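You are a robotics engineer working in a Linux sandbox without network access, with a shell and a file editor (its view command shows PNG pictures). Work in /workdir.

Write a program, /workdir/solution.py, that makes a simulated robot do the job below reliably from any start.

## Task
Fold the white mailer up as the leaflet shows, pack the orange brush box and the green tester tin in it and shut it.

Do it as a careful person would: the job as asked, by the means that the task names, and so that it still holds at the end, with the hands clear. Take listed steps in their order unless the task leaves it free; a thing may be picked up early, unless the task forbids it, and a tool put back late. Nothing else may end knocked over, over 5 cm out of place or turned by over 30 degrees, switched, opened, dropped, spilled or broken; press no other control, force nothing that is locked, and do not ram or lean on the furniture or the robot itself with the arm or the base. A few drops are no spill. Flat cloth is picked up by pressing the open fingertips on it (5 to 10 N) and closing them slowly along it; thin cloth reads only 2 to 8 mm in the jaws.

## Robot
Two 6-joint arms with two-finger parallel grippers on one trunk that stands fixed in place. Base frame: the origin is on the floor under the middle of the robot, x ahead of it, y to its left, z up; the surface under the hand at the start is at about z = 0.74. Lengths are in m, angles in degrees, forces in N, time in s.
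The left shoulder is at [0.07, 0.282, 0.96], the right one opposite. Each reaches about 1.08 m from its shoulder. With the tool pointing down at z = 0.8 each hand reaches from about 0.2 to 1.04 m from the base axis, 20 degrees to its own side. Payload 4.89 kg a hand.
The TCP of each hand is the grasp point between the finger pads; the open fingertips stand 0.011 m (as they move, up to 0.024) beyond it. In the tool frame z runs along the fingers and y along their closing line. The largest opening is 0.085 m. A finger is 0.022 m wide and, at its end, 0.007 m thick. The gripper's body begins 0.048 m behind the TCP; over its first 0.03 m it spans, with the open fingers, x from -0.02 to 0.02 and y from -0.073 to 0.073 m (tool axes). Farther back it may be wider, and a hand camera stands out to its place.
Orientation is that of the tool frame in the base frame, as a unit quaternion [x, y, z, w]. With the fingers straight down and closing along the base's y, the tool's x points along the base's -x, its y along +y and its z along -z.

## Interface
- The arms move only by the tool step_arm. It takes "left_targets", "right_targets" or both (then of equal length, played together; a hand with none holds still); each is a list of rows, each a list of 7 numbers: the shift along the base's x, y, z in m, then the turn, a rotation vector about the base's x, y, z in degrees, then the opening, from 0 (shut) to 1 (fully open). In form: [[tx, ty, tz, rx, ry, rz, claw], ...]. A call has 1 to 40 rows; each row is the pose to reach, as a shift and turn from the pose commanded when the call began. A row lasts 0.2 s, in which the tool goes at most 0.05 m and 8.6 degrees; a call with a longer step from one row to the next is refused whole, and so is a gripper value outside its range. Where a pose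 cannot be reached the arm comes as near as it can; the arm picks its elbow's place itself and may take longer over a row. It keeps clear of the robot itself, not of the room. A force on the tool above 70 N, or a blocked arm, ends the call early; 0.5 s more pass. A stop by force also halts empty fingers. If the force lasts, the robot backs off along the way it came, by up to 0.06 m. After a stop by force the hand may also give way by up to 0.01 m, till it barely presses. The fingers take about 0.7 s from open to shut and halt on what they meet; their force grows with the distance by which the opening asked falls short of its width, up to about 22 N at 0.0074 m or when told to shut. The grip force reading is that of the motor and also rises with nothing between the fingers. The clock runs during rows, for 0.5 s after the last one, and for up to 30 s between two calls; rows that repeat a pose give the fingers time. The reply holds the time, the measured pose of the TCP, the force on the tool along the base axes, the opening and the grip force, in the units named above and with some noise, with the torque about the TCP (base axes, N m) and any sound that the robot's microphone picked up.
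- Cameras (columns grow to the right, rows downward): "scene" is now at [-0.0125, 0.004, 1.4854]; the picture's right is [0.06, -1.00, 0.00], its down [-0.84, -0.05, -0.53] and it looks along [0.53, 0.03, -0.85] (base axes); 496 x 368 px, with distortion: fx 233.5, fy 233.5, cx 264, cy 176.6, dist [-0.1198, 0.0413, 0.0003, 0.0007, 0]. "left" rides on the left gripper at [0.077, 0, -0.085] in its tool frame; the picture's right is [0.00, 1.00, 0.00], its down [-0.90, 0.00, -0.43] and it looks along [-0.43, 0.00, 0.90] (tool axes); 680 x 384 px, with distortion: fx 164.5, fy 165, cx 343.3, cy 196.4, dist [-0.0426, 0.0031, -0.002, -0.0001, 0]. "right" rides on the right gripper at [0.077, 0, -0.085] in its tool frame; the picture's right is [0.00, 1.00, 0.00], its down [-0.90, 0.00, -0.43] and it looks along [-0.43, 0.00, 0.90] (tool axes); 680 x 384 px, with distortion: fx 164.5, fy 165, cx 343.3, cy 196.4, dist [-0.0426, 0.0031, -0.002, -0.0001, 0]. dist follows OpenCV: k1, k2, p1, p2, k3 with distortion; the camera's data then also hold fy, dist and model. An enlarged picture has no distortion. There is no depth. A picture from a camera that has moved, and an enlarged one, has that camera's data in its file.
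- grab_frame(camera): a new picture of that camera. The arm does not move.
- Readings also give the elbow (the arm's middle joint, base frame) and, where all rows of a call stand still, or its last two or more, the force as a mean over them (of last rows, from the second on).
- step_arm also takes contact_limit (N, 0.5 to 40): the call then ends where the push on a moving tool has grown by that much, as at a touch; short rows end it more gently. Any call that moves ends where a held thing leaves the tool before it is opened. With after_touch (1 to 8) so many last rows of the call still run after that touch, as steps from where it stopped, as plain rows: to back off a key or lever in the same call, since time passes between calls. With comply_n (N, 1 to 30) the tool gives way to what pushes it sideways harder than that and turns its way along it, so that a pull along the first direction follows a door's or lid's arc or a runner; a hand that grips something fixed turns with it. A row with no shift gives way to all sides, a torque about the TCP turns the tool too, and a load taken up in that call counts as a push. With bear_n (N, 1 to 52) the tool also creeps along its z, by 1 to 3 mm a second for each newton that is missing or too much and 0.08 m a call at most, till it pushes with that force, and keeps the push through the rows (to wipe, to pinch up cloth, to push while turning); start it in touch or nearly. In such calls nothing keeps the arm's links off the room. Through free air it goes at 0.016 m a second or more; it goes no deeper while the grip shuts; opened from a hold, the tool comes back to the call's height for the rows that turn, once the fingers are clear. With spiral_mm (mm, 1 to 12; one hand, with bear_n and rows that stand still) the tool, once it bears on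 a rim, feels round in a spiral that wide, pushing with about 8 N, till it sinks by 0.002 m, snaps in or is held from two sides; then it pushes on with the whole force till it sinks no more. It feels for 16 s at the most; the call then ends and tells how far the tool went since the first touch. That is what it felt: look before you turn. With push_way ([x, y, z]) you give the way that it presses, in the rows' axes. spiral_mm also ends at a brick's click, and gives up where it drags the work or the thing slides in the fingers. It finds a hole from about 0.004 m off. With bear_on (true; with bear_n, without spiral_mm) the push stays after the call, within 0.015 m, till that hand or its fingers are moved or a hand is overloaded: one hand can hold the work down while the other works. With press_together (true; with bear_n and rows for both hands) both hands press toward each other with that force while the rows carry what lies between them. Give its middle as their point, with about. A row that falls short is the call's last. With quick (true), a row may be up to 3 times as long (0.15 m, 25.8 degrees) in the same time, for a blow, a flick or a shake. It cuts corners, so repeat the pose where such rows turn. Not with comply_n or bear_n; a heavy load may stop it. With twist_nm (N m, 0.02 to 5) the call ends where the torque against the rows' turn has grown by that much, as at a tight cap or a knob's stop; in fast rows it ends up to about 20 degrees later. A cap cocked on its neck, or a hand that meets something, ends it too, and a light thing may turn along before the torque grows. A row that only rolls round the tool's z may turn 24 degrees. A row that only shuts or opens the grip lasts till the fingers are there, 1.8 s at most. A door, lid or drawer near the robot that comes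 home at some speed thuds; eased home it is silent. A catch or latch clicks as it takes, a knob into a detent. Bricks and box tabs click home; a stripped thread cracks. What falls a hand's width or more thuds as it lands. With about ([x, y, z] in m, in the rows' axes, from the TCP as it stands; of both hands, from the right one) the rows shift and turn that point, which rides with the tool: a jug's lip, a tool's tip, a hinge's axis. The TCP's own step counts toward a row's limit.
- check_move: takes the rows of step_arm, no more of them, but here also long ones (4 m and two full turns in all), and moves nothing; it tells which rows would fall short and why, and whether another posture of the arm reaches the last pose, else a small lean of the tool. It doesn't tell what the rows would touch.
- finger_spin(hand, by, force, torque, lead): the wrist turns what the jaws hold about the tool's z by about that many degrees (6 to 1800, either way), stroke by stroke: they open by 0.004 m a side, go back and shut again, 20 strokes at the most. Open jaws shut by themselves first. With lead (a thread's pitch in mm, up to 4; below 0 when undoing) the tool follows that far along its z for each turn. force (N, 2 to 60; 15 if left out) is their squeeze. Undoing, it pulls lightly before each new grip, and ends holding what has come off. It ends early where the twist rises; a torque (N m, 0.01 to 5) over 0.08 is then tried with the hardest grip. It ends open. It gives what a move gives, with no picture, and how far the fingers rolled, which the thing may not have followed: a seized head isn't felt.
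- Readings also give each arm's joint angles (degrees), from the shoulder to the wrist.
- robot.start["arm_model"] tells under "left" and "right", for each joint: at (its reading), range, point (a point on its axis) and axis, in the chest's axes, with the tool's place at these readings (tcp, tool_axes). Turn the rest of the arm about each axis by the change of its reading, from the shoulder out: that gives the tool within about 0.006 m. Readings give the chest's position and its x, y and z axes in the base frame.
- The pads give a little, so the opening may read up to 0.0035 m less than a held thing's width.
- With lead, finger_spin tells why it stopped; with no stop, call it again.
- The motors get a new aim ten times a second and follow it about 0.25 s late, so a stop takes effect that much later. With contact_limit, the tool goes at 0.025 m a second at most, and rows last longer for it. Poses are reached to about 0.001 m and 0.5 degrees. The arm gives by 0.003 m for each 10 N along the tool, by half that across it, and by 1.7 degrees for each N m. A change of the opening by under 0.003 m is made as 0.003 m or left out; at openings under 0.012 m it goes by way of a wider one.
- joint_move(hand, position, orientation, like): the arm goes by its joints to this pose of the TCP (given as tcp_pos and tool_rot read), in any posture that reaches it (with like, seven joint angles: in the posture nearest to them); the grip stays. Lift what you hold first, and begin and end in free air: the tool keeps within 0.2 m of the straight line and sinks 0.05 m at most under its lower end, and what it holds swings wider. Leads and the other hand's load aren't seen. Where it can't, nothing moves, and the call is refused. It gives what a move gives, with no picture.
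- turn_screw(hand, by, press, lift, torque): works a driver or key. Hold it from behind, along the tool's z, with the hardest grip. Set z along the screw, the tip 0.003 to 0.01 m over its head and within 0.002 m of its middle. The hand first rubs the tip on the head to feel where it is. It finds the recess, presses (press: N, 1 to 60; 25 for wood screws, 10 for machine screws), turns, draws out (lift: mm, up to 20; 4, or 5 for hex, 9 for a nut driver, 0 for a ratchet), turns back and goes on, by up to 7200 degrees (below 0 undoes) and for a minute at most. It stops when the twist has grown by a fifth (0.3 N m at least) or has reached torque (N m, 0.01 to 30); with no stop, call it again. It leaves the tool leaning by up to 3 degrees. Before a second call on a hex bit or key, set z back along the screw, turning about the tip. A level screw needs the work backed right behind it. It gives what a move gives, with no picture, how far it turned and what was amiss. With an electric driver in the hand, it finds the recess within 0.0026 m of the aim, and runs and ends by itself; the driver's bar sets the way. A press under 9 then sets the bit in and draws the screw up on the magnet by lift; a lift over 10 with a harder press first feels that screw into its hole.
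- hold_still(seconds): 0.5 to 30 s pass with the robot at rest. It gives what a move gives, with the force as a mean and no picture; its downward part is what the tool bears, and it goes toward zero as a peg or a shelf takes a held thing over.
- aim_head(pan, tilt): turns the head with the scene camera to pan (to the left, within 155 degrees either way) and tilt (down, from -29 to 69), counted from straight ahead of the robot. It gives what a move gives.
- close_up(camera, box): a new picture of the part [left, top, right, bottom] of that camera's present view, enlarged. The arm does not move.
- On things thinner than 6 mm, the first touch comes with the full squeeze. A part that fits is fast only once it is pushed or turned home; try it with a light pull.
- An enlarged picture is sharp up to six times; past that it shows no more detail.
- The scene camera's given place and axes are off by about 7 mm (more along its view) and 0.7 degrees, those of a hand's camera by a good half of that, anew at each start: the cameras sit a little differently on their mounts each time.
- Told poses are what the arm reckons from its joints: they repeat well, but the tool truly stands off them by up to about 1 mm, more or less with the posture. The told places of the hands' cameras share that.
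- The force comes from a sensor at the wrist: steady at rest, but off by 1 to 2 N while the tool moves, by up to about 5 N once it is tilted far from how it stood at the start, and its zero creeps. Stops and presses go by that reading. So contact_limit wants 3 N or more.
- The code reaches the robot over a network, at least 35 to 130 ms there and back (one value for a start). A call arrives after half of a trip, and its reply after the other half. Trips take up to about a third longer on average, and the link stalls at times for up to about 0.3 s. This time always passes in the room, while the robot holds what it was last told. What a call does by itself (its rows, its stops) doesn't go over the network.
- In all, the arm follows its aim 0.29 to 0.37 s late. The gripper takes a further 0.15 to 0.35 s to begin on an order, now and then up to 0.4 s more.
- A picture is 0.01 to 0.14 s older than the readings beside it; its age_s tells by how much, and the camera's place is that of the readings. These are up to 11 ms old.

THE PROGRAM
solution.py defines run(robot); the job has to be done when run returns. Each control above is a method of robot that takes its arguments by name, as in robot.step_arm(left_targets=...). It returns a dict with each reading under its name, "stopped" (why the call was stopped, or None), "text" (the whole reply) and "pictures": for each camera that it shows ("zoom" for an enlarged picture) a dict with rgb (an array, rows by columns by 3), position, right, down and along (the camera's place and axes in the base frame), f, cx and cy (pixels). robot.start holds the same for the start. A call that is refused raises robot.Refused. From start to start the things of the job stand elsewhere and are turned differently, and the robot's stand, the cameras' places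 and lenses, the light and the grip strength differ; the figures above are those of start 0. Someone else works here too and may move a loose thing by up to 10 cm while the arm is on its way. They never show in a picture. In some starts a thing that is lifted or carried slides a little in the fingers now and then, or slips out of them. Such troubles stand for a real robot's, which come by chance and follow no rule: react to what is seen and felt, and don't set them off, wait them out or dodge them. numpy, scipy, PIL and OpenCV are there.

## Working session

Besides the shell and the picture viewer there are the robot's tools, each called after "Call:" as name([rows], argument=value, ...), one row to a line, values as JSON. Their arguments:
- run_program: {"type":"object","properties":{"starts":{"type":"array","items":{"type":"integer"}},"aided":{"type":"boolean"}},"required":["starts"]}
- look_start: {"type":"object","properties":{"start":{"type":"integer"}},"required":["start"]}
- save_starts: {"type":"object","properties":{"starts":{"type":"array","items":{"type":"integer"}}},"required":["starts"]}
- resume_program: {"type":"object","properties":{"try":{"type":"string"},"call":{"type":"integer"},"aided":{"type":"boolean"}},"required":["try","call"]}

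Start 0 reads:
time: 0.0
left_tcp_pos: [0.6497, 0.3267, 1.0057]
left_tool_rot: [0.0, 1.0, 0.0, 0.0]
left_force: [0.0, 0.0, 0.0]
left_moment: [0.0, 0.0, 0.0]
left_opening: 0.0853
left_grasp_force: 0.0
left_joint angles: [-4.0, 14.9, 0.0, 93.4, 108.3, 90.0, -4.0]
left_elbow: [0.1691, 0.4211, 1.3709]
right_tcp_pos: [0.5669, -0.179, 1.0297]
right_tool_rot: [0.0, 1.0, 0.0, 0.0]
right_force: [0.0, 0.0, 0.0]
right_moment: [0.0, 0.0, 0.0]
right_opening: 0.0853
right_grasp_force: 0.0
right_joint angles: [11.6, 9.2, 0.0, 96.7, 105.9, 90.0, 11.6]
right_elbow: [0.1249, -0.3988, 1.38]
chest position: [0.0002, -0.0, 0.9601]
chest axes: [[1.0, 0.0, 0.0], [0.0, 1.0, 0.0], [0.0, 0.0, 1.0]]
head pan, tilt: [3.2, 57.7]
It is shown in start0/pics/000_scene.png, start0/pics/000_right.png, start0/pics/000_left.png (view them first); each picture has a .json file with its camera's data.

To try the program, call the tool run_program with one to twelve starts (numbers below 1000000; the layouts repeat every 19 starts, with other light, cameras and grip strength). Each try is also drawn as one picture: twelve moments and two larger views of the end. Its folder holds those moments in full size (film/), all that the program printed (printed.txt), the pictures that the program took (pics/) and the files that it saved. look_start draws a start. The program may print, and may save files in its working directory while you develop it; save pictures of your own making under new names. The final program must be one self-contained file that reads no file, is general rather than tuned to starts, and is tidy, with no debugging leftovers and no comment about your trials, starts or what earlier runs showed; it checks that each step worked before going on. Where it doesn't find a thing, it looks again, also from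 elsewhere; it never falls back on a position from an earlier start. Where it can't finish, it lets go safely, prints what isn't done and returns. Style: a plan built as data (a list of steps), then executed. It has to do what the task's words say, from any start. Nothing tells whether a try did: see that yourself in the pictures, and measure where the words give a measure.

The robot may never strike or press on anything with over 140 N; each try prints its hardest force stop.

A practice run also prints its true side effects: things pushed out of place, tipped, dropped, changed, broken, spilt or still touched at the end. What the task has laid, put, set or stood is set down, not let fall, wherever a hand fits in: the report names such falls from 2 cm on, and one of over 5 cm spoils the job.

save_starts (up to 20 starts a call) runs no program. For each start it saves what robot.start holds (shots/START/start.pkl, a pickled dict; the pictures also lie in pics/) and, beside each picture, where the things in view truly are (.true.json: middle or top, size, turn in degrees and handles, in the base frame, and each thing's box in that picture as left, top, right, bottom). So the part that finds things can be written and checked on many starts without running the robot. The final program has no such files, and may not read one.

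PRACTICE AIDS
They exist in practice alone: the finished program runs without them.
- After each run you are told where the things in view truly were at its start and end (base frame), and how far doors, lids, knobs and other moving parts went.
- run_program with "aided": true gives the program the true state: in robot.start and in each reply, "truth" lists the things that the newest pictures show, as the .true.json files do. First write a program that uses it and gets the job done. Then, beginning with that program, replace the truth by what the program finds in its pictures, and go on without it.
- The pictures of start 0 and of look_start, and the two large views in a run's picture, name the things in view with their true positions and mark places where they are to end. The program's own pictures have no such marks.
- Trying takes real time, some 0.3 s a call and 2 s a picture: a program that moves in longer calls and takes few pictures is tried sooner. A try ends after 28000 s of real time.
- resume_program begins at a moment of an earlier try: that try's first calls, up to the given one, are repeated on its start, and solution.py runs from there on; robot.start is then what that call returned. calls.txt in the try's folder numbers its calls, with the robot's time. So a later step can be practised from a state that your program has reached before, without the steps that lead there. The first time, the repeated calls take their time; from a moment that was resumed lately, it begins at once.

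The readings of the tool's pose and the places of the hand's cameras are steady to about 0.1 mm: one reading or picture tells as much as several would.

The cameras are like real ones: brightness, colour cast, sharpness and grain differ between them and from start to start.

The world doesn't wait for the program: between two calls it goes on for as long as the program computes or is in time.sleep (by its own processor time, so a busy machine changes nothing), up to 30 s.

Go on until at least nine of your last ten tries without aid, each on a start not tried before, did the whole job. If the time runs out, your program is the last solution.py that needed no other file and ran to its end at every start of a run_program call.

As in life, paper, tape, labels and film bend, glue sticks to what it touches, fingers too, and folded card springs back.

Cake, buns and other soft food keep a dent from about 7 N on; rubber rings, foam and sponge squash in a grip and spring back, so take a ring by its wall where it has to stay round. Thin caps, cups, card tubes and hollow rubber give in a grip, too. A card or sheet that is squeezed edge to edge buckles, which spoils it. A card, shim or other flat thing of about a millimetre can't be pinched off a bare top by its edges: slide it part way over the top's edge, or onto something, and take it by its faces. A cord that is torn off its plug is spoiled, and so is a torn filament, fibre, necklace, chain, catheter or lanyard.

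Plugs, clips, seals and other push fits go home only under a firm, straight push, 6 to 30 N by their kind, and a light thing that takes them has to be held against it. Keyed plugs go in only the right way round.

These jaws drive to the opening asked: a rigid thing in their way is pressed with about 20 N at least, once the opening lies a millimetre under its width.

```bash
cd /workdir; ls -laR . | head -60; cat start0/pics/*.json; nproc; free -g; python3 -V
```

```text
.:
total 16
drwxr-xr-x  4 agent agent 4096 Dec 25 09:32 .
drwxr-xr-x 22 root  root  4096 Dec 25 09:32 ..
drwxr-xr-x  2 agent agent 4096 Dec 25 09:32 pics
drwxr-xr-x  3 agent agent 4096 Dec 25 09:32 start0

./pics:
total 8
drwxr-xr-x 2 agent agent 4096 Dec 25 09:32 .
drwxr-xr-x 4 agent agent 4096 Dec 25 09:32 ..

./start0:
total 12
drwxr-xr-x 3 agent agent 4096 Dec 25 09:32 .
drwxr-xr-x 4 agent agent 4096 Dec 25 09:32 ..
drwxr-xr-x 2 agent agent 4096 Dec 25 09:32 pics

./start0/pics:
total 1012
drwxr-xr-x 2 agent agent   4096 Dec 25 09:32 .
drwxr-xr-x 3 agent agent   4096 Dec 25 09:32 ..
-rw-r--r-- 1 agent agent    275 Jan  1  1970 000_left.json
-rw-r--r-- 1 agent agent 338005 Jan  1  1970 000_left.png
-rw-r--r-- 1 agent agent    277 Jan  1  1970 000_right.json
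-rw-r--r-- 1 agent agent 416850 Jan  1  1970 000_right.png
-rw-r--r-- 1 agent agent    275 Jan  1  1970 000_scene.json
-rw-r--r-- 1 agent agent 256844 Jan  1  1970 000_scene.png
{"position": [0.572, 0.3266, 1.0907], "right": [0.0004, 1.0, -0.0002], "down": [0.9026, -0.0003, 0.4306], "along": [0.4306, -0.0004, -0.9026], "f": 164.5, "cx": 343.3, "cy": 196.4, "fy": 165.0, "dist": [-0.0426, 0.0031, -0.002, -0.0001, 0], "model": "radial", "age_s": 0.103}{"position": [0.4904, -0.1791, 1.1142], "right": [0.0009, 1.0, -0.0001], "down": [0.9027, -0.0007, 0.4303], "along": [0.4303, -0.0005, -0.9027], "f": 164.5, "cx": 343.3, "cy": 196.4, "fy": 165.0, "dist": [-0.0426, 0.0031, -0.002, -0.0001, 0], "model": "radial", "age_s": 0.088}{"position": [-0.0125, 0.004, 1.4854], "right": [0.0551, -0.9985, 0.0], "down": [-0.8439, -0.0466, -0.5345], "along": [0.5337, 0.0295, -0.8452], "f": 233.5, "cx": 264.0, "cy": 176.6, "fy": 233.5, "dist": [-0.1198, 0.0413, 0.0003, 0.0007, 0], "model": "radial", "age_s": 0.09}2
               total        used        free      shared  buff/cache   available
Mem:               3           0           3           0           0           3
Swap:              0           0           0
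Python 3.13.15
```

View /workdir/start0/pics/000_scene.png

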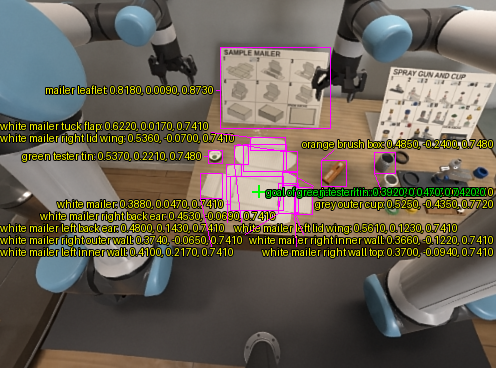

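View /workdir/start0/pics/000_right.png

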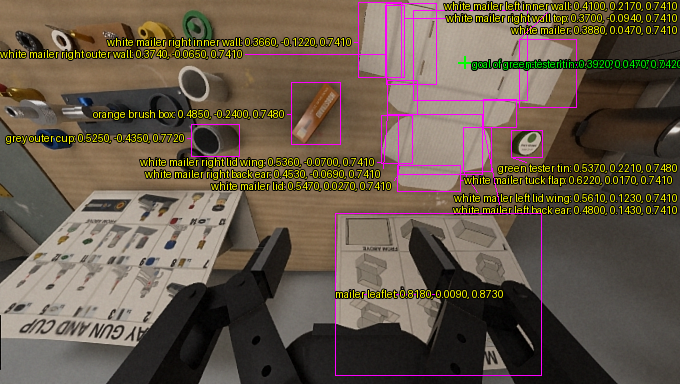

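View /workdir/start0/pics/000_left.png

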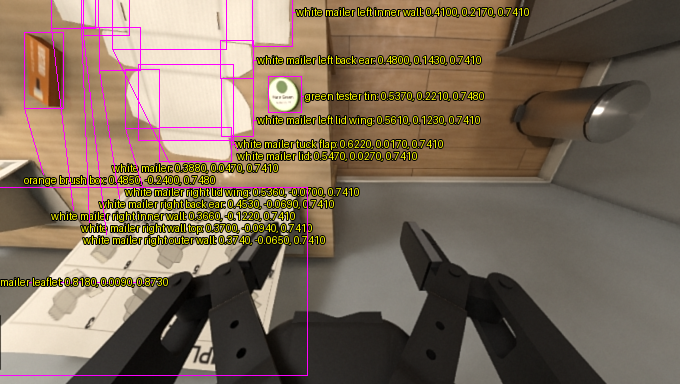

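Call:
save_starts(starts=[0,1,2,3,4,5,6,7,8,9,10,11,12,13,14,15,16,17,18])

```text
shots/0: start.pkl, pics/000_scene.true.json, pics/000_right.true.json, pics/000_left.true.json
shots/1: start.pkl, pics/000_scene.true.json, pics/000_right.true.json, pics/000_left.true.json
shots/2: start.pkl, pics/000_scene.true.json, pics/000_right.true.json, pics/000_left.true.json
shots/3: start.pkl, pics/000_scene.true.json, pics/000_right.true.json, pics/000_left.true.json
shots/4: start.pkl, pics/000_scene.true.json, pics/000_right.true.json, pics/000_left.true.json
shots/5: start.pkl, pics/000_scene.true.json, pics/000_right.true.json, pics/000_left.true.json
shots/6: start.pkl, pics/000_scene.true.json, pics/000_right.true.json, pics/000_left.true.json
shots/7: start.pkl, pics/000_scene.true.json, pics/000_right.true.json, pics/000_left.true.json
shots/8: start.pkl, pics/000_scene.true.json, pics/000_right.true.json, pics/000_left.true.json
shots/9: start.pkl, pics/000_scene.true.json, pics/000_right.true.json, pics/000_left.true.json
shots/10: start.pkl, pics/000_scene.true.json, pics/000_right.true.json, pics/000_left.true.json
shots/11: start.pkl, pics/000_scene.true.json, pics/000_right.true.json, pics/000_left.true.json
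shots/12: start.pkl, pics/000_scene.true.json, pics/000_right.true.json, pics/000_left.true.json
shots/13: start.pkl, pics/000_scene.true.json, pics/000_right.true.json, pics/000_left.true.json
shots/14: start.pkl, pics/000_scene.true.json, pics/000_right.true.json, pics/000_left.true.json
shots/15: start.pkl, pics/000_scene.true.json, pics/000_right.true.json, pics/000_left.true.json
shots/16: start.pkl, pics/000_scene.true.json, pics/000_right.true.json, pics/000_left.true.json
shots/17: start.pkl, pics/000_scene.true.json, pics/000_right.true.json, pics/000_left.true.json
shots/18: start.pkl, pics/000_scene.true.json, pics/000_right.true.json, pics/000_left.true.json
```

```bash
cd /workdir; cat > solution.py <<'EOF'
import numpy as np
from PIL import Image
def run(robot):
    print(robot.start.keys())
    print(robot.start['text'])
    r = robot.close_up(camera="scene", box=[215,40,335,132])
    print(r['text'])
    for k,p in r['pictures'].items():
        print(k, p['rgb'].shape, {a:b for a,b in p.items() if a!='rgb'})
    r = robot.close_up(camera="scene", box=[218,55,278,100])
    r = robot.close_up(camera="scene", box=[272,55,332,100])
    r = robot.close_up(camera="scene", box=[218,85,278,130])
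    r = robot.close_up(camera="scene", box=[272,85,332,130])
    r = robot.close_up(camera="scene", box=[190,130,360,250])
    r = robot.close_up(camera="right", box=[350,0,600,200])
EOF
```

```text
(no output)
```

Call:
run_program(starts=[0], aided=true)

```text
start 0: the program ran to its end; ended at 1 s after 7 calls; force stops 0; side effects: none; picture: runs/002_start0/film.png
truly, at the start (base frame, m): white mailer middle [0.388, 0.047, 0.741], turned -97.0 degrees; orange brush box middle [0.485, -0.24, 0.748], turned -40.0 degrees; white mailer inside top [0.392, 0.047, 0.742], turned -97.0 degrees; green tester tin middle [0.537, 0.221, 0.748], turned 90.0 degrees; white mailer right lid wing middle [0.536, -0.07, 0.741], turned to 0.0 degrees (shut 90.0, open 0.0); white mailer right back ear middle [0.453, -0.069, 0.741], turned to 0.0 degrees (shut 90.0, open 0.0); white mailer left lid wing middle [0.561, 0.123, 0.741], turned to 0.0 degrees (shut 90.0, open 0.0); white mailer tuck flap middle [0.622, 0.017, 0.741], turned to -0.0 degrees (shut 90.0, open 0.0); white mailer lid middle [0.547, 0.027, 0.741], turned to -0.0 degrees (shut 90.0, open 0.0); white mailer right inner wall middle [0.366, -0.122, 0.741], turned to 0.0 degrees (shut 90.0, open 0.0); white mailer right wall top middle [0.37, -0.094, 0.741], turned to 0.0 degrees (shut 90.0, open 0.0); white mailer left back ear middle [0.48, 0.143, 0.741], turned to 0.0 degrees (shut 90.0, open 0.0); white mailer right outer wall middle [0.374, -0.065, 0.741], turned to -0.0 degrees (shut 90.0, open 0.0); grey outer cup middle [0.525, -0.435, 0.772], turned -90.0 degrees; mailer leaflet middle [0.818, 0.009, 0.873], turned -91.0 degrees; white mailer left inner wall middle [0.41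, 0.217, 0.741], turned to 0.0 degrees (shut 90.0, open 0.0)
truly, at the end (base frame, m): white mailer middle [0.388, 0.047, 0.741], turned -97.0 degrees; orange brush box middle [0.485, -0.24, 0.748], turned -40.0 degrees; white mailer inside top [0.392, 0.047, 0.742], turned -97.0 degrees; green tester tin middle [0.537, 0.221, 0.748], turned 90.0 degrees; white mailer right lid wing middle [0.536, -0.07, 0.741], turned to 0.0 degrees (shut 90.0, open 0.0); white mailer right back ear middle [0.453, -0.069, 0.741], turned to 0.0 degrees (shut 90.0, open 0.0); white mailer left lid wing middle [0.561, 0.123, 0.741], turned to 0.0 degrees (shut 90.0, open 0.0); white mailer tuck flap middle [0.622, 0.017, 0.741], turned to -0.0 degrees (shut 90.0, open 0.0); white mailer lid middle [0.547, 0.027, 0.741], turned to -0.0 degrees (shut 90.0, open 0.0); white mailer right inner wall middle [0.366, -0.122, 0.741], turned to 0.0 degrees (shut 90.0, open 0.0); white mailer right wall top middle [0.37, -0.094, 0.741], turned to 0.0 degrees (shut 90.0, open 0.0); white mailer left back ear middle [0.48, 0.143, 0.741], turned to 0.0 degrees (shut 90.0, open 0.0); white mailer right outer wall middle [0.374, -0.065, 0.741], turned to -0.0 degrees (shut 90.0, open 0.0); grey outer cup middle [0.525, -0.435, 0.772], turned -90.0 degrees; mailer leaflet middle [0.818, 0.009, 0.873], turned -91.0 degrees; white mailer left inner wall middle [0.41, 0.217, 0.741], turned to 0.0 degrees (shut 90.0, open 0.0)
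truly, parts that move: white mailer right lid wing turns from 90 (shut) to 0 (open) degrees: 0 at the start, 0 to 0 on the way, 0 at the end; white mailer right back ear turns from 90 (shut) to 0 (open) degrees: 0 at the start, 0 to 0 on the way, 0 at the end; white mailer left lid wing turns from 90 (shut) to 0 (open) degrees: 0 at the start, 0 to 0 on the way, 0 at the end; white mailer tuck flap turns from 90 (shut) to 0 (open) degrees: -0 at the start, -0 to -0 on the way, -0 at the end; white mailer lid turns from 90 (shut) to 0 (open) degrees: -0 at the start, -0 to -0 on the way, -0 at the end; white mailer right inner wall turns from 90 (shut) to 0 (open) degrees: 0 at the start, 0 to 0 on the way, 0 at the end; white mailer right wall top turns from 90 (shut) to 0 (open) degrees: 0 at the start, 0 to 0 on the way, 0 at the end; white mailer left back ear turns from 90 (shut) to 0 (open) degrees: 0 at the start, 0 to 0 on the way, 0 at the end
dict_keys(['stopped', 'text', 'time', 'left_tcp_pos', 'left_tool_rot', 'left_force', 'left_moment', 'left_opening', 'left_grasp_force', 'left_joint angles', 'left_elbow', 'right_tcp_pos', 'right_tool_rot', 'right_force', 'right_moment', 'right_opening', 'right_grasp_force', 'right_joint angles', 'right_elbow', 'chest position', 'chest axes', 'head pan, tilt', 'truth', 'pictures', 'arm_model'])
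time: 0.0
left_tcp_pos: [0.6497, 0.3267, 1.0057]
left_tool_rot: [0.0, 1.0, 0.0, 0.0]
left_force: [0.0, 0.0, 0.0]
left_moment: [0.0, 0.0, 0.0]
left_opening: 0.0853
left_grasp_force: 0.0
left_joint angles: [-4.0, 14.9, 0.0, 93.4, 108.3, 90.0, -4.0]
left_elbow: [0.1691, 0.4211, 1.3709]
right_tcp_pos: [0.5669, -0.179, 1.0297]
right_tool_rot: [0.0, 1.0, 0.0, 0.0]
right_force: [0.0, 0.0, 0.0]
right_moment: [0.0, 0.0, 0.0]
right_opening: 0.0853
right_grasp_force: 0.0
right_joint angles: [11.6, 9.2, 0.0, 96.7, 105.9, 90.0, 11.6]
right_elbow: [0.1249, -0.3988, 1.38]
chest position: [0.0002, -0.0, 0.9601]
chest axes: [[1.0, 0.0, 0.0], [0.0, 1.0, 0.0], [0.0, 0.0, 1.0]]
head pan, tilt: [3.2, 57.7]
3.74 times; it has an f, cx and cy of its own
zoom (369, 496, 3) {'position': array([-0.0125,  0.004 ,  1.4854]), 'right': array([ 0.0551, -0.9985,  0.    ]), 'down': array([-0.8439, -0.0466, -0.5345]), 'along': array([ 0.5337,  0.0295, -0.8452]), 'f': 872.7, 'cx': 204.7, 'cy': 536.2, 'age_s': 0.093}
```

```bash
cd /workdir; ls -R runs | head -60; cat runs/002_start0/calls.txt; python3 -c "
import json
d=json.load(open('shots/0/pics/000_scene.true.json'))
print(type(d))
for t in (d if isinstance(d,list) else d.items()): print(t)
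"
```

```text
runs:
002_start0

runs/002_start0:
calls.txt
film
film.png
pics
printed.txt
solution.py

runs/002_start0/film:
00_0s.png
01_0s.png
02_0s.png
03_0s.png
04_0s.png
05_0s.png
06_1s.png
07_1s.png
08_1s.png
09_1s.png
10_1s.png
11_1s.png

runs/002_start0/pics:
000_left.json
000_left.png
000_right.json
000_right.png
000_scene.json
000_scene.png
001_zoom.json
001_zoom.png
002_zoom.json
002_zoom.png
003_zoom.json
003_zoom.png
004_zoom.json
004_zoom.png
005_zoom.json
005_zoom.png
006_zoom.json
006_zoom.png
007_zoom.json
007_zoom.png
1 0.1 s close_up
2 0.2 s close_up
3 0.3 s close_up
4 0.4 s close_up
5 0.5 s close_up
6 0.6 s close_up
7 0.7 s close_up
<class 'dict'>
('time_s', 0.0)
('things', [{'name': 'white mailer', 'centre': [0.388, 0.047, 0.741], 'size': [0.171, 0.107, 0.002], 'yaw': -97.0, 'tilt': 0, 'foot_top_z': [0.74, 0.742], 'box': [230, 176, 283, 210]}, {'name': 'orange brush box', 'centre': [0.485, -0.24, 0.748], 'size': [0.115, 0.034, 0.016], 'yaw': -40.0, 'tilt': 0, 'foot_top_z': [0.74, 0.756], 'box': [321, 160, 346, 186]}, {'name': 'white mailer inside', 'top': [0.392, 0.047, 0.742], 'size': [0.132, 0.081], 'yaw': -97.0}, {'name': 'green tester tin', 'centre': [0.537, 0.221, 0.748], 'size': [0.054, 0.054, 0.017], 'yaw': 90.0, 'tilt': 0, 'foot_top_z': [0.74, 0.757], 'box': [208, 150, 222, 163]}, {'name': 'white mailer right lid wing', 'centre': [0.536, -0.07, 0.741], 'handles': [[0.545, -0.09, 0.741]], 'moves': 'turns', 'axis': [-0.99, 0.13, 0.0], 'pivot': [0.536, -0.05, 0.741], 'now': 0.0, 'shut_open': [90.0, 0.0], 'box': [283, 151, 297, 171]}, {'name': 'white mailer right back ear', 'centre': [0.453, -0.069, 0.741], 'handles': [[0.447, -0.086, 0.741]], 'moves': 'turns', 'axis': [-0.99, 0.13, 0.0], 'pivot': [0.458, -0.046, 0.741], 'now': 0.0, 'shut_open':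 [90.0, 0.0], 'box': [282, 172, 297, 185]}, {'name': 'white mailer left lid wing', 'centre': [0.561, 0.123, 0.741], 'handles': [[0.575, 0.139, 0.741]], 'moves': 'turns', 'axis': [0.99, -0.13, 0.0], 'pivot': [0.556, 0.104, 0.741], 'now': 0.0, 'shut_open': [90.0, 0.0], 'box': [234, 145, 248, 164]}, {'name': 'white mailer tuck flap', 'centre': [0.622, 0.017, 0.741], 'handles': [[0.638, 0.015, 0.741]], 'moves': 'turns', 'axis': [-0.13, -0.99, 0.0], 'pivot': [0.599, 0.02, 0.741], 'now': -0.0, 'shut_open': [90.0, 0.0], 'box': [250, 137, 285, 150]}, {'name': 'white mailer lid', 'centre': [0.547, 0.027, 0.741], 'moves': 'turns', 'axis': [-0.13, -0.99, 0.0], 'pivot': [0.495, 0.033, 0.741], 'now': -0.0, 'shut_open': [90.0, 0.0], 'box': [243, 144, 286, 171]}, {'name': 'white mailer right inner wall', 'centre': [0.366, -0.122, 0.741], 'handles': [[0.364, -0.141, 0.741]], 'moves': 'turns', 'axis': [-0.99, 0.13, 0.0], 'pivot': [0.37, -0.096, 0.741], 'now': 0.0, 'shut_open': [90.0, 0.0], 'box': [295, 187, 312, 214]}, {'name': 'white mailer right wall top', 'centre': [0.37, -0.094, 0.741], 'moves': 'turns', 'axis': [-0.99, 0.13, 0.0], 'pivot': [0.37, -0.091, 0.741], 'now': 0.0, 'shut_open': [90.0, 0.0], 'box': [294, 186, 298, 212]}, {'name': 'white mailer left back ear', 'centre': [0.48, 0.143, 0.741], 'handles': [[0.479, 0.161, 0.741]], 'moves': 'turns', 'axis': [0.99, -0.13, 0.0], 'pivot': [0.479, 0.12, 0.741], 'now': 0.0, 'shut_open': [90.0, 0.0], 'box': [226, 164, 241, 176]}, {'name': 'white mailer right outer wall', 'centre': [0.374, -0.065, 0.741], 'moves': 'turns', 'axis': [-0.99, 0.13, 0.0], 'pivot': [0.377, -0.038, 0.741], 'now': -0.0, 'shut_open': [90.0, 0.0], 'box': [278, 183, 298, 213]}, {'name': 'grey outer cup', 'centre': [0.525, -0.435, 0.772], 'size': [0.052, 0.052, 0.064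], 'yaw': -90.0, 'tilt': 0, 'foot_top_z': [0.74, 0.804], 'box': [374, 152, 395, 173]}, {'name': 'mailer leaflet', 'centre': [0.818, 0.009, 0.873], 'size': [0.42, 0.193, 0.265], 'yaw': -91.0, 'tilt': 0, 'foot_top_z': [0.74, 1.005], 'box': [220, 47, 330, 128]}, {'name': 'white mailer left inner wall', 'centre': [0.41, 0.217, 0.741], 'handles': [[0.413, 0.236, 0.741]], 'moves': 'turns', 'axis': [0.99, -0.13, 0.0], 'pivot': [0.407, 0.191, 0.741], 'now': 0.0, 'shut_open': [90.0, 0.0], 'box': [200, 173, 222, 198]}])
```

View /workdir/runs/002_start0/pics/001_zoom.png

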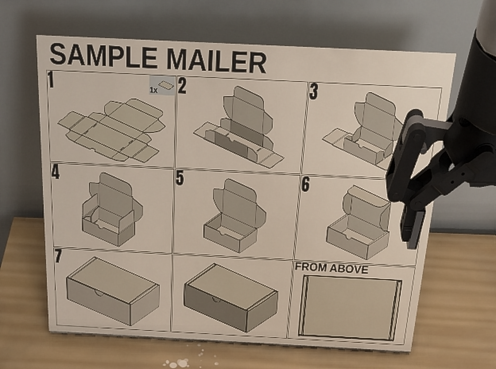

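View /workdir/runs/002_start0/pics/006_zoom.png

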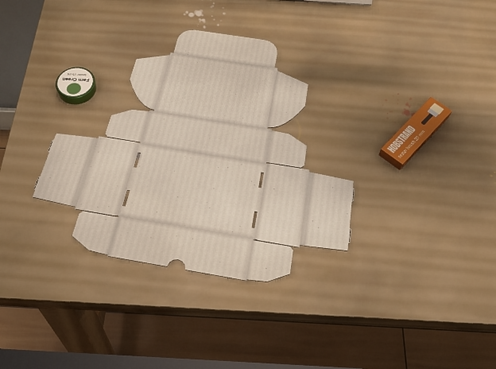

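View /workdir/runs/002_start0/film.png

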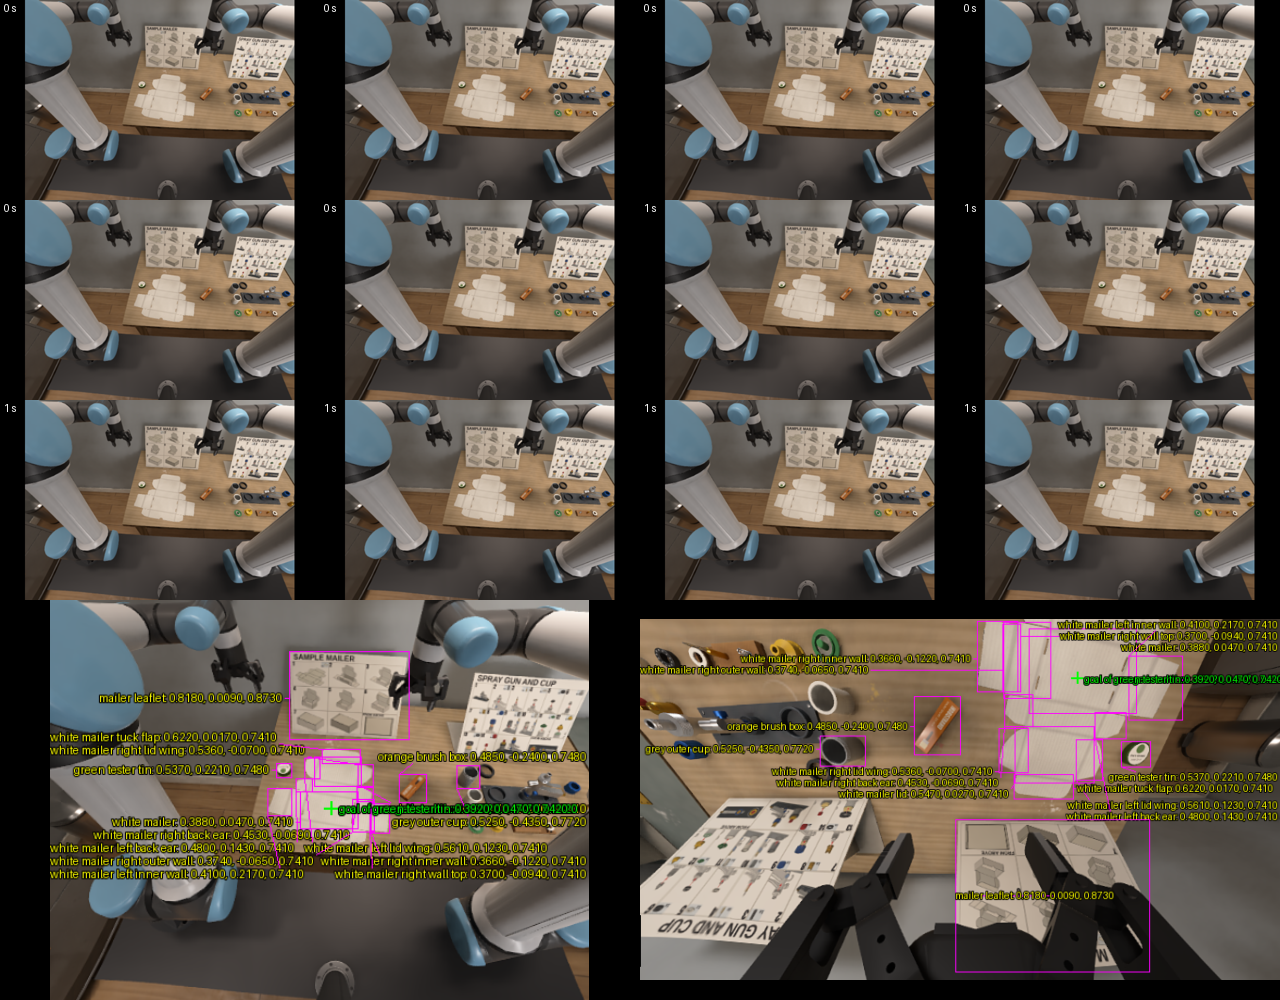

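```bash
cd /workdir; python3 -c "
from PIL import Image
ims=[Image.open(f'runs/002_start0/pics/00{i}_zoom.png') for i in (2,3,4,5)]
w,h=ims[0].size
M=Image.new('RGB',(2*w,2*h))
for i,im in enumerate(ims): M.paste(im,((i%2)*w,(i//2)*h))
M=M.resize((int(2*w*1.5),int(2*h*1.5)),Image.LANCZOS)
M.save('pics/leaf.png')
import pickle
M=Image.new('RGB',(496*4,368*5))
for s in range(19):
    d=pickle.load(open(f'shots/{s}/start.pkl','rb'))
    M.paste(Image.fromarray(d['pictures']['scene']['rgb']),((s%4)*496,(s//4)*368))
M.save('pics/all.png')
"
python3 - <<'EOF'
import json,pickle
for s in range(19):
    th={}
    for c in ('scene','left','right'):
        for t in json.load(open(f'/workdir/shots/{s}/pics/000_{c}.true.json'))['things']:
            th[t['name']]=t
    d=pickle.load(open(f'/workdir/shots/{s}/start.pkl','rb'))
    print(s, d['left_tcp_pos'], d['right_tcp_pos'], d['head pan, tilt'], d['chest position'])
    for n in th:
        if 'size' in th[n] and 'centre' in th[n]: print('    ',n, th[n]['centre'], th[n]['size'], th[n]['yaw'])
EOF
```

```text
0 [0.6497, 0.3267, 1.0057] [0.5669, -0.179, 1.0297] [3.2, 57.7] [0.0002, -0.0, 0.9601]
     white mailer [0.388, 0.047, 0.741] [0.171, 0.107, 0.002] -97.0
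     orange brush box [0.485, -0.24, 0.748] [0.115, 0.034, 0.016] -40.0
     green tester tin [0.537, 0.221, 0.748] [0.054, 0.054, 0.017] 90.0
     grey outer cup [0.525, -0.435, 0.772] [0.052, 0.052, 0.064] -90.0
     mailer leaflet [0.818, 0.009, 0.873] [0.42, 0.193, 0.265] -91.0
1 [0.6961, 0.4017, 1.0606] [0.6799, -0.2489, 1.0197] [0.5, 54.5] [-0.0001, 0.0002, 0.96]
     white mailer [0.422, 0.033, 0.741] [0.171, 0.107, 0.002] -86.0
     orange brush box [0.543, -0.263, 0.748] [0.115, 0.034, 0.016] -52.0
     green tester tin [0.65, 0.277, 0.748] [0.054, 0.054, 0.017] -140.0
     grey outer cup [0.575, -0.385, 0.772] [0.052, 0.052, 0.064] -90.0
     mailer leaflet [0.825, -0.032, 0.873] [0.42, 0.193, 0.265] -102.0
     white cup liner [0.485, -0.38, 0.769] [0.051, 0.051, 0.058] -90.0
     black cup collar [0.625, -0.48, 0.748] [0.06, 0.06, 0.016] 90.0
     spray gun leaflet [0.794, -0.59, 0.873] [0.42, 0.193, 0.265] -90.0
2 [0.5508, 0.382, 1.0664] [0.5719, -0.1831, 1.0356] [9.5, 57.9] [-0.0001, 0.0, 0.96]
     white mailer [0.399, 0.064, 0.741] [0.171, 0.107, 0.002] -114.0
     orange brush box [0.494, -0.19, 0.748] [0.115, 0.034, 0.016] 178.0
     green tester tin [0.547, 0.27, 0.748] [0.054, 0.054, 0.017] 129.0
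     mailer leaflet [0.768, -0.021, 0.873] [0.42, 0.193, 0.265] -104.0
     grey outer cup [0.525, -0.385, 0.772] [0.052, 0.052, 0.064] -90.0
     white cup liner [0.435, -0.38, 0.769] [0.051, 0.051, 0.058] -90.0
3 [0.5155, 0.2213, 1.035] [0.5578, -0.241, 1.0569] [-8.7, 62.7] [-0.0001, -0.0001, 0.9598]
     white mailer [0.35, 0.046, 0.741] [0.171, 0.107, 0.002] -64.0
     orange brush box [0.407, -0.245, 0.748] [0.115, 0.034, 0.016] -48.0
     green tester tin [0.557, 0.202, 0.75] [0.054, 0.054, 0.017] 153.0
     grey outer cup [0.525, -0.435, 0.772] [0.052, 0.052, 0.064] -90.0
     mailer leaflet [0.766, 0.043, 0.873] [0.42, 0.193, 0.265] -90.0
     white cup liner [0.435, -0.43, 0.769] [0.051, 0.051, 0.058] -90.0
4 [0.5221, 0.2054, 1.0661] [0.4978, -0.2576, 1.0637] [3.7, 53.7] [0.0, 0.0001, 0.9599]
     white mailer [0.468, -0.037, 0.741] [0.171, 0.107, 0.002] -108.0
     orange brush box [0.573, -0.195, 0.75] [0.115, 0.034, 0.016] 175.0
     green tester tin [0.681, 0.238, 0.748] [0.054, 0.054, 0.017] 174.0
     white cup liner [0.535, -0.38, 0.769] [0.051, 0.051, 0.058] -90.0
     green strainer [0.445, -0.385, 0.751] [0.051, 0.051, 0.022] -90.0
     grey outer cup [0.625, -0.385, 0.772] [0.052, 0.052, 0.064] -90.0
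5 [0.5267, 0.3671, 1.0041] [0.5346, -0.1683, 1.0075] [9.1, 58.1] [-0.0001, -0.0001, 0.9598]
     white mailer [0.412, 0.083, 0.741] [0.171, 0.107, 0.002] -127.0
     orange brush box [0.573, -0.201, 0.748] [0.115, 0.034, 0.016] -8.0
     green tester tin [0.535, 0.271, 0.75] [0.054, 0.054, 0.017] 158.0
     grey outer cup [0.525, -0.385, 0.772] [0.052, 0.052, 0.064] -90.0
     white cup liner [0.435, -0.38, 0.769] [0.051, 0.051, 0.058] -90.0
6 [0.6267, 0.2736, 1.0167] [0.5177, -0.2156, 1.0496] [-3.2, 59.7] [0.0, -0.0, 0.9601]
     white mailer [0.351, 0.038, 0.741] [0.171, 0.107, 0.002] -86.0
     orange brush box [0.438, -0.25, 0.748] [0.115, 0.034, 0.016] 80.0
     green tester tin [0.539, 0.246, 0.748] [0.054, 0.054, 0.017] -96.0
     mailer leaflet [0.747, -0.08, 0.873] [0.42, 0.193, 0.265] -106.0
     grey outer cup [0.525, -0.435, 0.772] [0.052, 0.052, 0.064] -90.0
     white cup liner [0.435, -0.43, 0.769] [0.051, 0.051, 0.058] -90.0
7 [0.6941, 0.2545, 1.0217] [0.6427, -0.2763, 1.0478] [-14.6, 61.8] [0.0002, -0.0001, 0.9599]
     white mailer [0.361, 0.045, 0.741] [0.171, 0.107, 0.002] -83.0
     orange brush box [0.42, -0.3, 0.748] [0.115, 0.034, 0.016] -105.0
     green tester tin [0.554, 0.176, 0.75] [0.054, 0.054, 0.017] -74.0
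     mailer leaflet [0.732, 0.059, 0.873] [0.42, 0.193, 0.265] -81.0
     grey outer cup [0.475, -0.435, 0.772] [0.052, 0.052, 0.064] -90.0
     black cup collar [0.525, -0.53, 0.748] [0.06, 0.06, 0.016] 90.0
     white cup liner [0.385, -0.43, 0.769] [0.051, 0.051, 0.058] -90.0
8 [0.5494, 0.2548, 0.989] [0.6036, -0.27, 1.0688] [-3.9, 53.9] [-0.0001, -0.0, 0.9598]
     white mailer [0.486, 0.039, 0.741] [0.171, 0.107, 0.002] -63.0
     orange brush box [0.637, -0.291, 0.748] [0.115, 0.034, 0.016] -149.0
     green tester tin [0.591, 0.227, 0.75] [0.054, 0.054, 0.017] -11.0
     grey outer cup [0.625, -0.435, 0.772] [0.052, 0.052, 0.064] -90.0
     white cup liner [0.535, -0.43, 0.769] [0.051, 0.051, 0.058] -90.0
9 [0.5983, 0.1936, 1.0683] [0.6251, -0.307, 1.0455] [0.6, 53.1] [0.0, -0.0001, 0.9599]
     white mailer [0.524, -0.075, 0.741] [0.171, 0.107, 0.002] 7.0
     orange brush box [0.597, -0.255, 0.748] [0.115, 0.034, 0.016] 13.0
     green tester tin [0.658, 0.156, 0.748] [0.054, 0.054, 0.017] 120.0
     grey outer cup [0.575, -0.485, 0.772] [0.052, 0.052, 0.064] -90.0
     white cup liner [0.485, -0.48, 0.769] [0.051, 0.051, 0.058] -90.0
     mailer leaflet [0.83, -0.062, 0.873] [0.42, 0.193, 0.265] -87.0
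10 [0.631, 0.195, 1.0212] [0.6537, -0.3986, 1.0718] [-8.9, 56.9] [-0.0001, -0.0001, 0.9601]
     white mailer [0.457, -0.077, 0.741] [0.171, 0.107, 0.002] -59.0
     orange brush box [0.461, -0.319, 0.748] [0.115, 0.034, 0.016] 108.0
     green tester tin [0.585, 0.169, 0.748] [0.054, 0.054, 0.017] -2.0
     mailer leaflet [0.838, 0.058, 0.873] [0.42, 0.193, 0.265] -98.0
     grey outer cup [0.575, -0.435, 0.772] [0.052, 0.052, 0.064] -90.0
     black cup collar [0.625, -0.53, 0.748] [0.06, 0.06, 0.016] 90.0
     white cup liner [0.485, -0.43, 0.769] [0.051, 0.051, 0.058] -90.0
     spray gun leaflet [0.794, -0.64, 0.873] [0.42, 0.193, 0.265] -90.0
11 [0.5247, 0.1962, 1.0732] [0.663, -0.2276, 1.0391] [-8.4, 55.7] [-0.0001, 0.0, 0.9599]
     white mailer [0.477, 0.063, 0.741] [0.171, 0.107, 0.002] -64.0
     orange brush box [0.573, -0.271, 0.748] [0.115, 0.034, 0.016] -122.0
     green tester tin [0.663, 0.217, 0.75] [0.054, 0.054, 0.017] 125.0
     grey outer cup [0.625, -0.385, 0.772] [0.052, 0.052, 0.064] -90.0
     white cup liner [0.535, -0.38, 0.769] [0.051, 0.051, 0.058] -90.0
12 [0.5765, 0.3662, 0.9901] [0.5481, -0.1168, 1.0606] [2.6, 55.4] [-0.0002, -0.0001, 0.9602]
     white mailer [0.436, 0.13, 0.741] [0.171, 0.107, 0.002] -57.0
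     orange brush box [0.52, -0.254, 0.748] [0.115, 0.034, 0.016] -14.0
     green tester tin [0.631, 0.26, 0.75] [0.054, 0.054, 0.017] -58.0
     mailer leaflet [0.808, -0.057, 0.873] [0.42, 0.193, 0.265] -96.0
13 [0.5974, 0.1821, 1.0454] [0.5307, -0.1802, 1.048] [-1.7, 54.6] [-0.0, -0.0, 0.96]
     white mailer [0.478, -0.006, 0.741] [0.171, 0.107, 0.002] -56.0
     orange brush box [0.63, -0.277, 0.748] [0.115, 0.034, 0.016] 50.0
     green tester tin [0.417, 0.246, 0.748] [0.054, 0.054, 0.017] -82.0
14 [0.6118, 0.3447, 1.0707] [0.538, -0.1577, 1.0499] [-4.2, 48.4] [-0.0001, 0.0, 0.9601]
     white mailer [0.595, 0.035, 0.741] [0.171, 0.107, 0.002] -44.0
     orange brush box [0.851, -0.245, 0.748] [0.115, 0.034, 0.016] 8.0
     green tester tin [0.581, 0.211, 0.75] [0.054, 0.054, 0.017] 63.0
15 [0.5631, 0.3477, 0.9837] [0.6817, -0.1282, 0.973] [4.2, 62.0] [-0.0, -0.0, 0.96]
     white mailer [0.334, 0.035, 0.741] [0.171, 0.107, 0.002] -64.0
     orange brush box [0.507, -0.184, 0.748] [0.115, 0.034, 0.016] 86.0
     green tester tin [0.336, 0.3, 0.748] [0.054, 0.054, 0.017] 174.0
     mailer leaflet [0.717, -0.016, 0.873] [0.42, 0.193, 0.265] -94.0
     grey outer cup [0.475, -0.385, 0.772] [0.052, 0.052, 0.064] -90.0
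16 [0.6472, 0.0536, 0.9837] [0.4935, -0.5178, 1.0676] [-13.4, 56.8] [-0.0, -0.0001, 0.9598]
     white mailer [0.363, -0.134, 0.741] [0.171, 0.107, 0.002] -117.0
     orange brush box [0.584, -0.397, 0.748] [0.115, 0.034, 0.016] 39.0
     green tester tin [0.561, 0.061, 0.748] [0.054, 0.054, 0.017] -142.0
     mailer leaflet [0.754, -0.081, 0.873] [0.42, 0.193, 0.265] -86.0
     grey outer cup [0.475, -0.535, 0.772] [0.052, 0.052, 0.064] -90.0
     white cup liner [0.385, -0.53, 0.769] [0.051, 0.051, 0.058] -90.0
     black cup collar [0.525, -0.63, 0.748] [0.06, 0.06, 0.016] 90.0
     yellow cup lid [0.305, -0.61, 0.758] [0.051, 0.051, 0.036] -90.0
     green strainer [0.295, -0.535, 0.751] [0.051, 0.051, 0.022] -90.0
     spray gun leaflet [0.694, -0.74, 0.873] [0.42, 0.193, 0.265] -90.0
17 [0.6682, 0.1659, 0.9822] [0.6791, -0.3241, 0.9838] [-10.8, 52.8] [0.0001, 0.0001, 0.9601]
     white mailer [0.545, -0.06, 0.741] [0.171, 0.107, 0.002] -126.0
     orange brush box [0.449, -0.348, 0.748] [0.115, 0.034, 0.016] -113.0
     green tester tin [0.708, 0.138, 0.748] [0.054, 0.054, 0.017] 84.0
     mailer leaflet [0.898, -0.181, 0.873] [0.42, 0.193, 0.265] -91.0
     grey outer cup [0.625, -0.535, 0.772] [0.052, 0.052, 0.064] -90.0
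18 [0.6145, 0.1415, 1.0362] [0.5469, -0.3596, 0.9874] [-7.7, 57.1] [-0.0001, 0.0, 0.96]
     white mailer [0.346, -0.151, 0.741] [0.171, 0.107, 0.002] -82.0
     orange brush box [0.591, -0.297, 0.748] [0.115, 0.034, 0.016] -165.0
     green tester tin [0.483, 0.176, 0.748] [0.054, 0.054, 0.017] -132.0
     grey outer cup [0.475, -0.485, 0.772] [0.052, 0.052, 0.064] -90.0
     mailer leaflet [0.736, -0.005, 0.873] [0.42, 0.193, 0.265] -85.0
     white cup liner [0.385, -0.48, 0.769] [0.051, 0.051, 0.058] -90.0
     black cup collar [0.525, -0.58, 0.748] [0.06, 0.06, 0.016] 90.0
```

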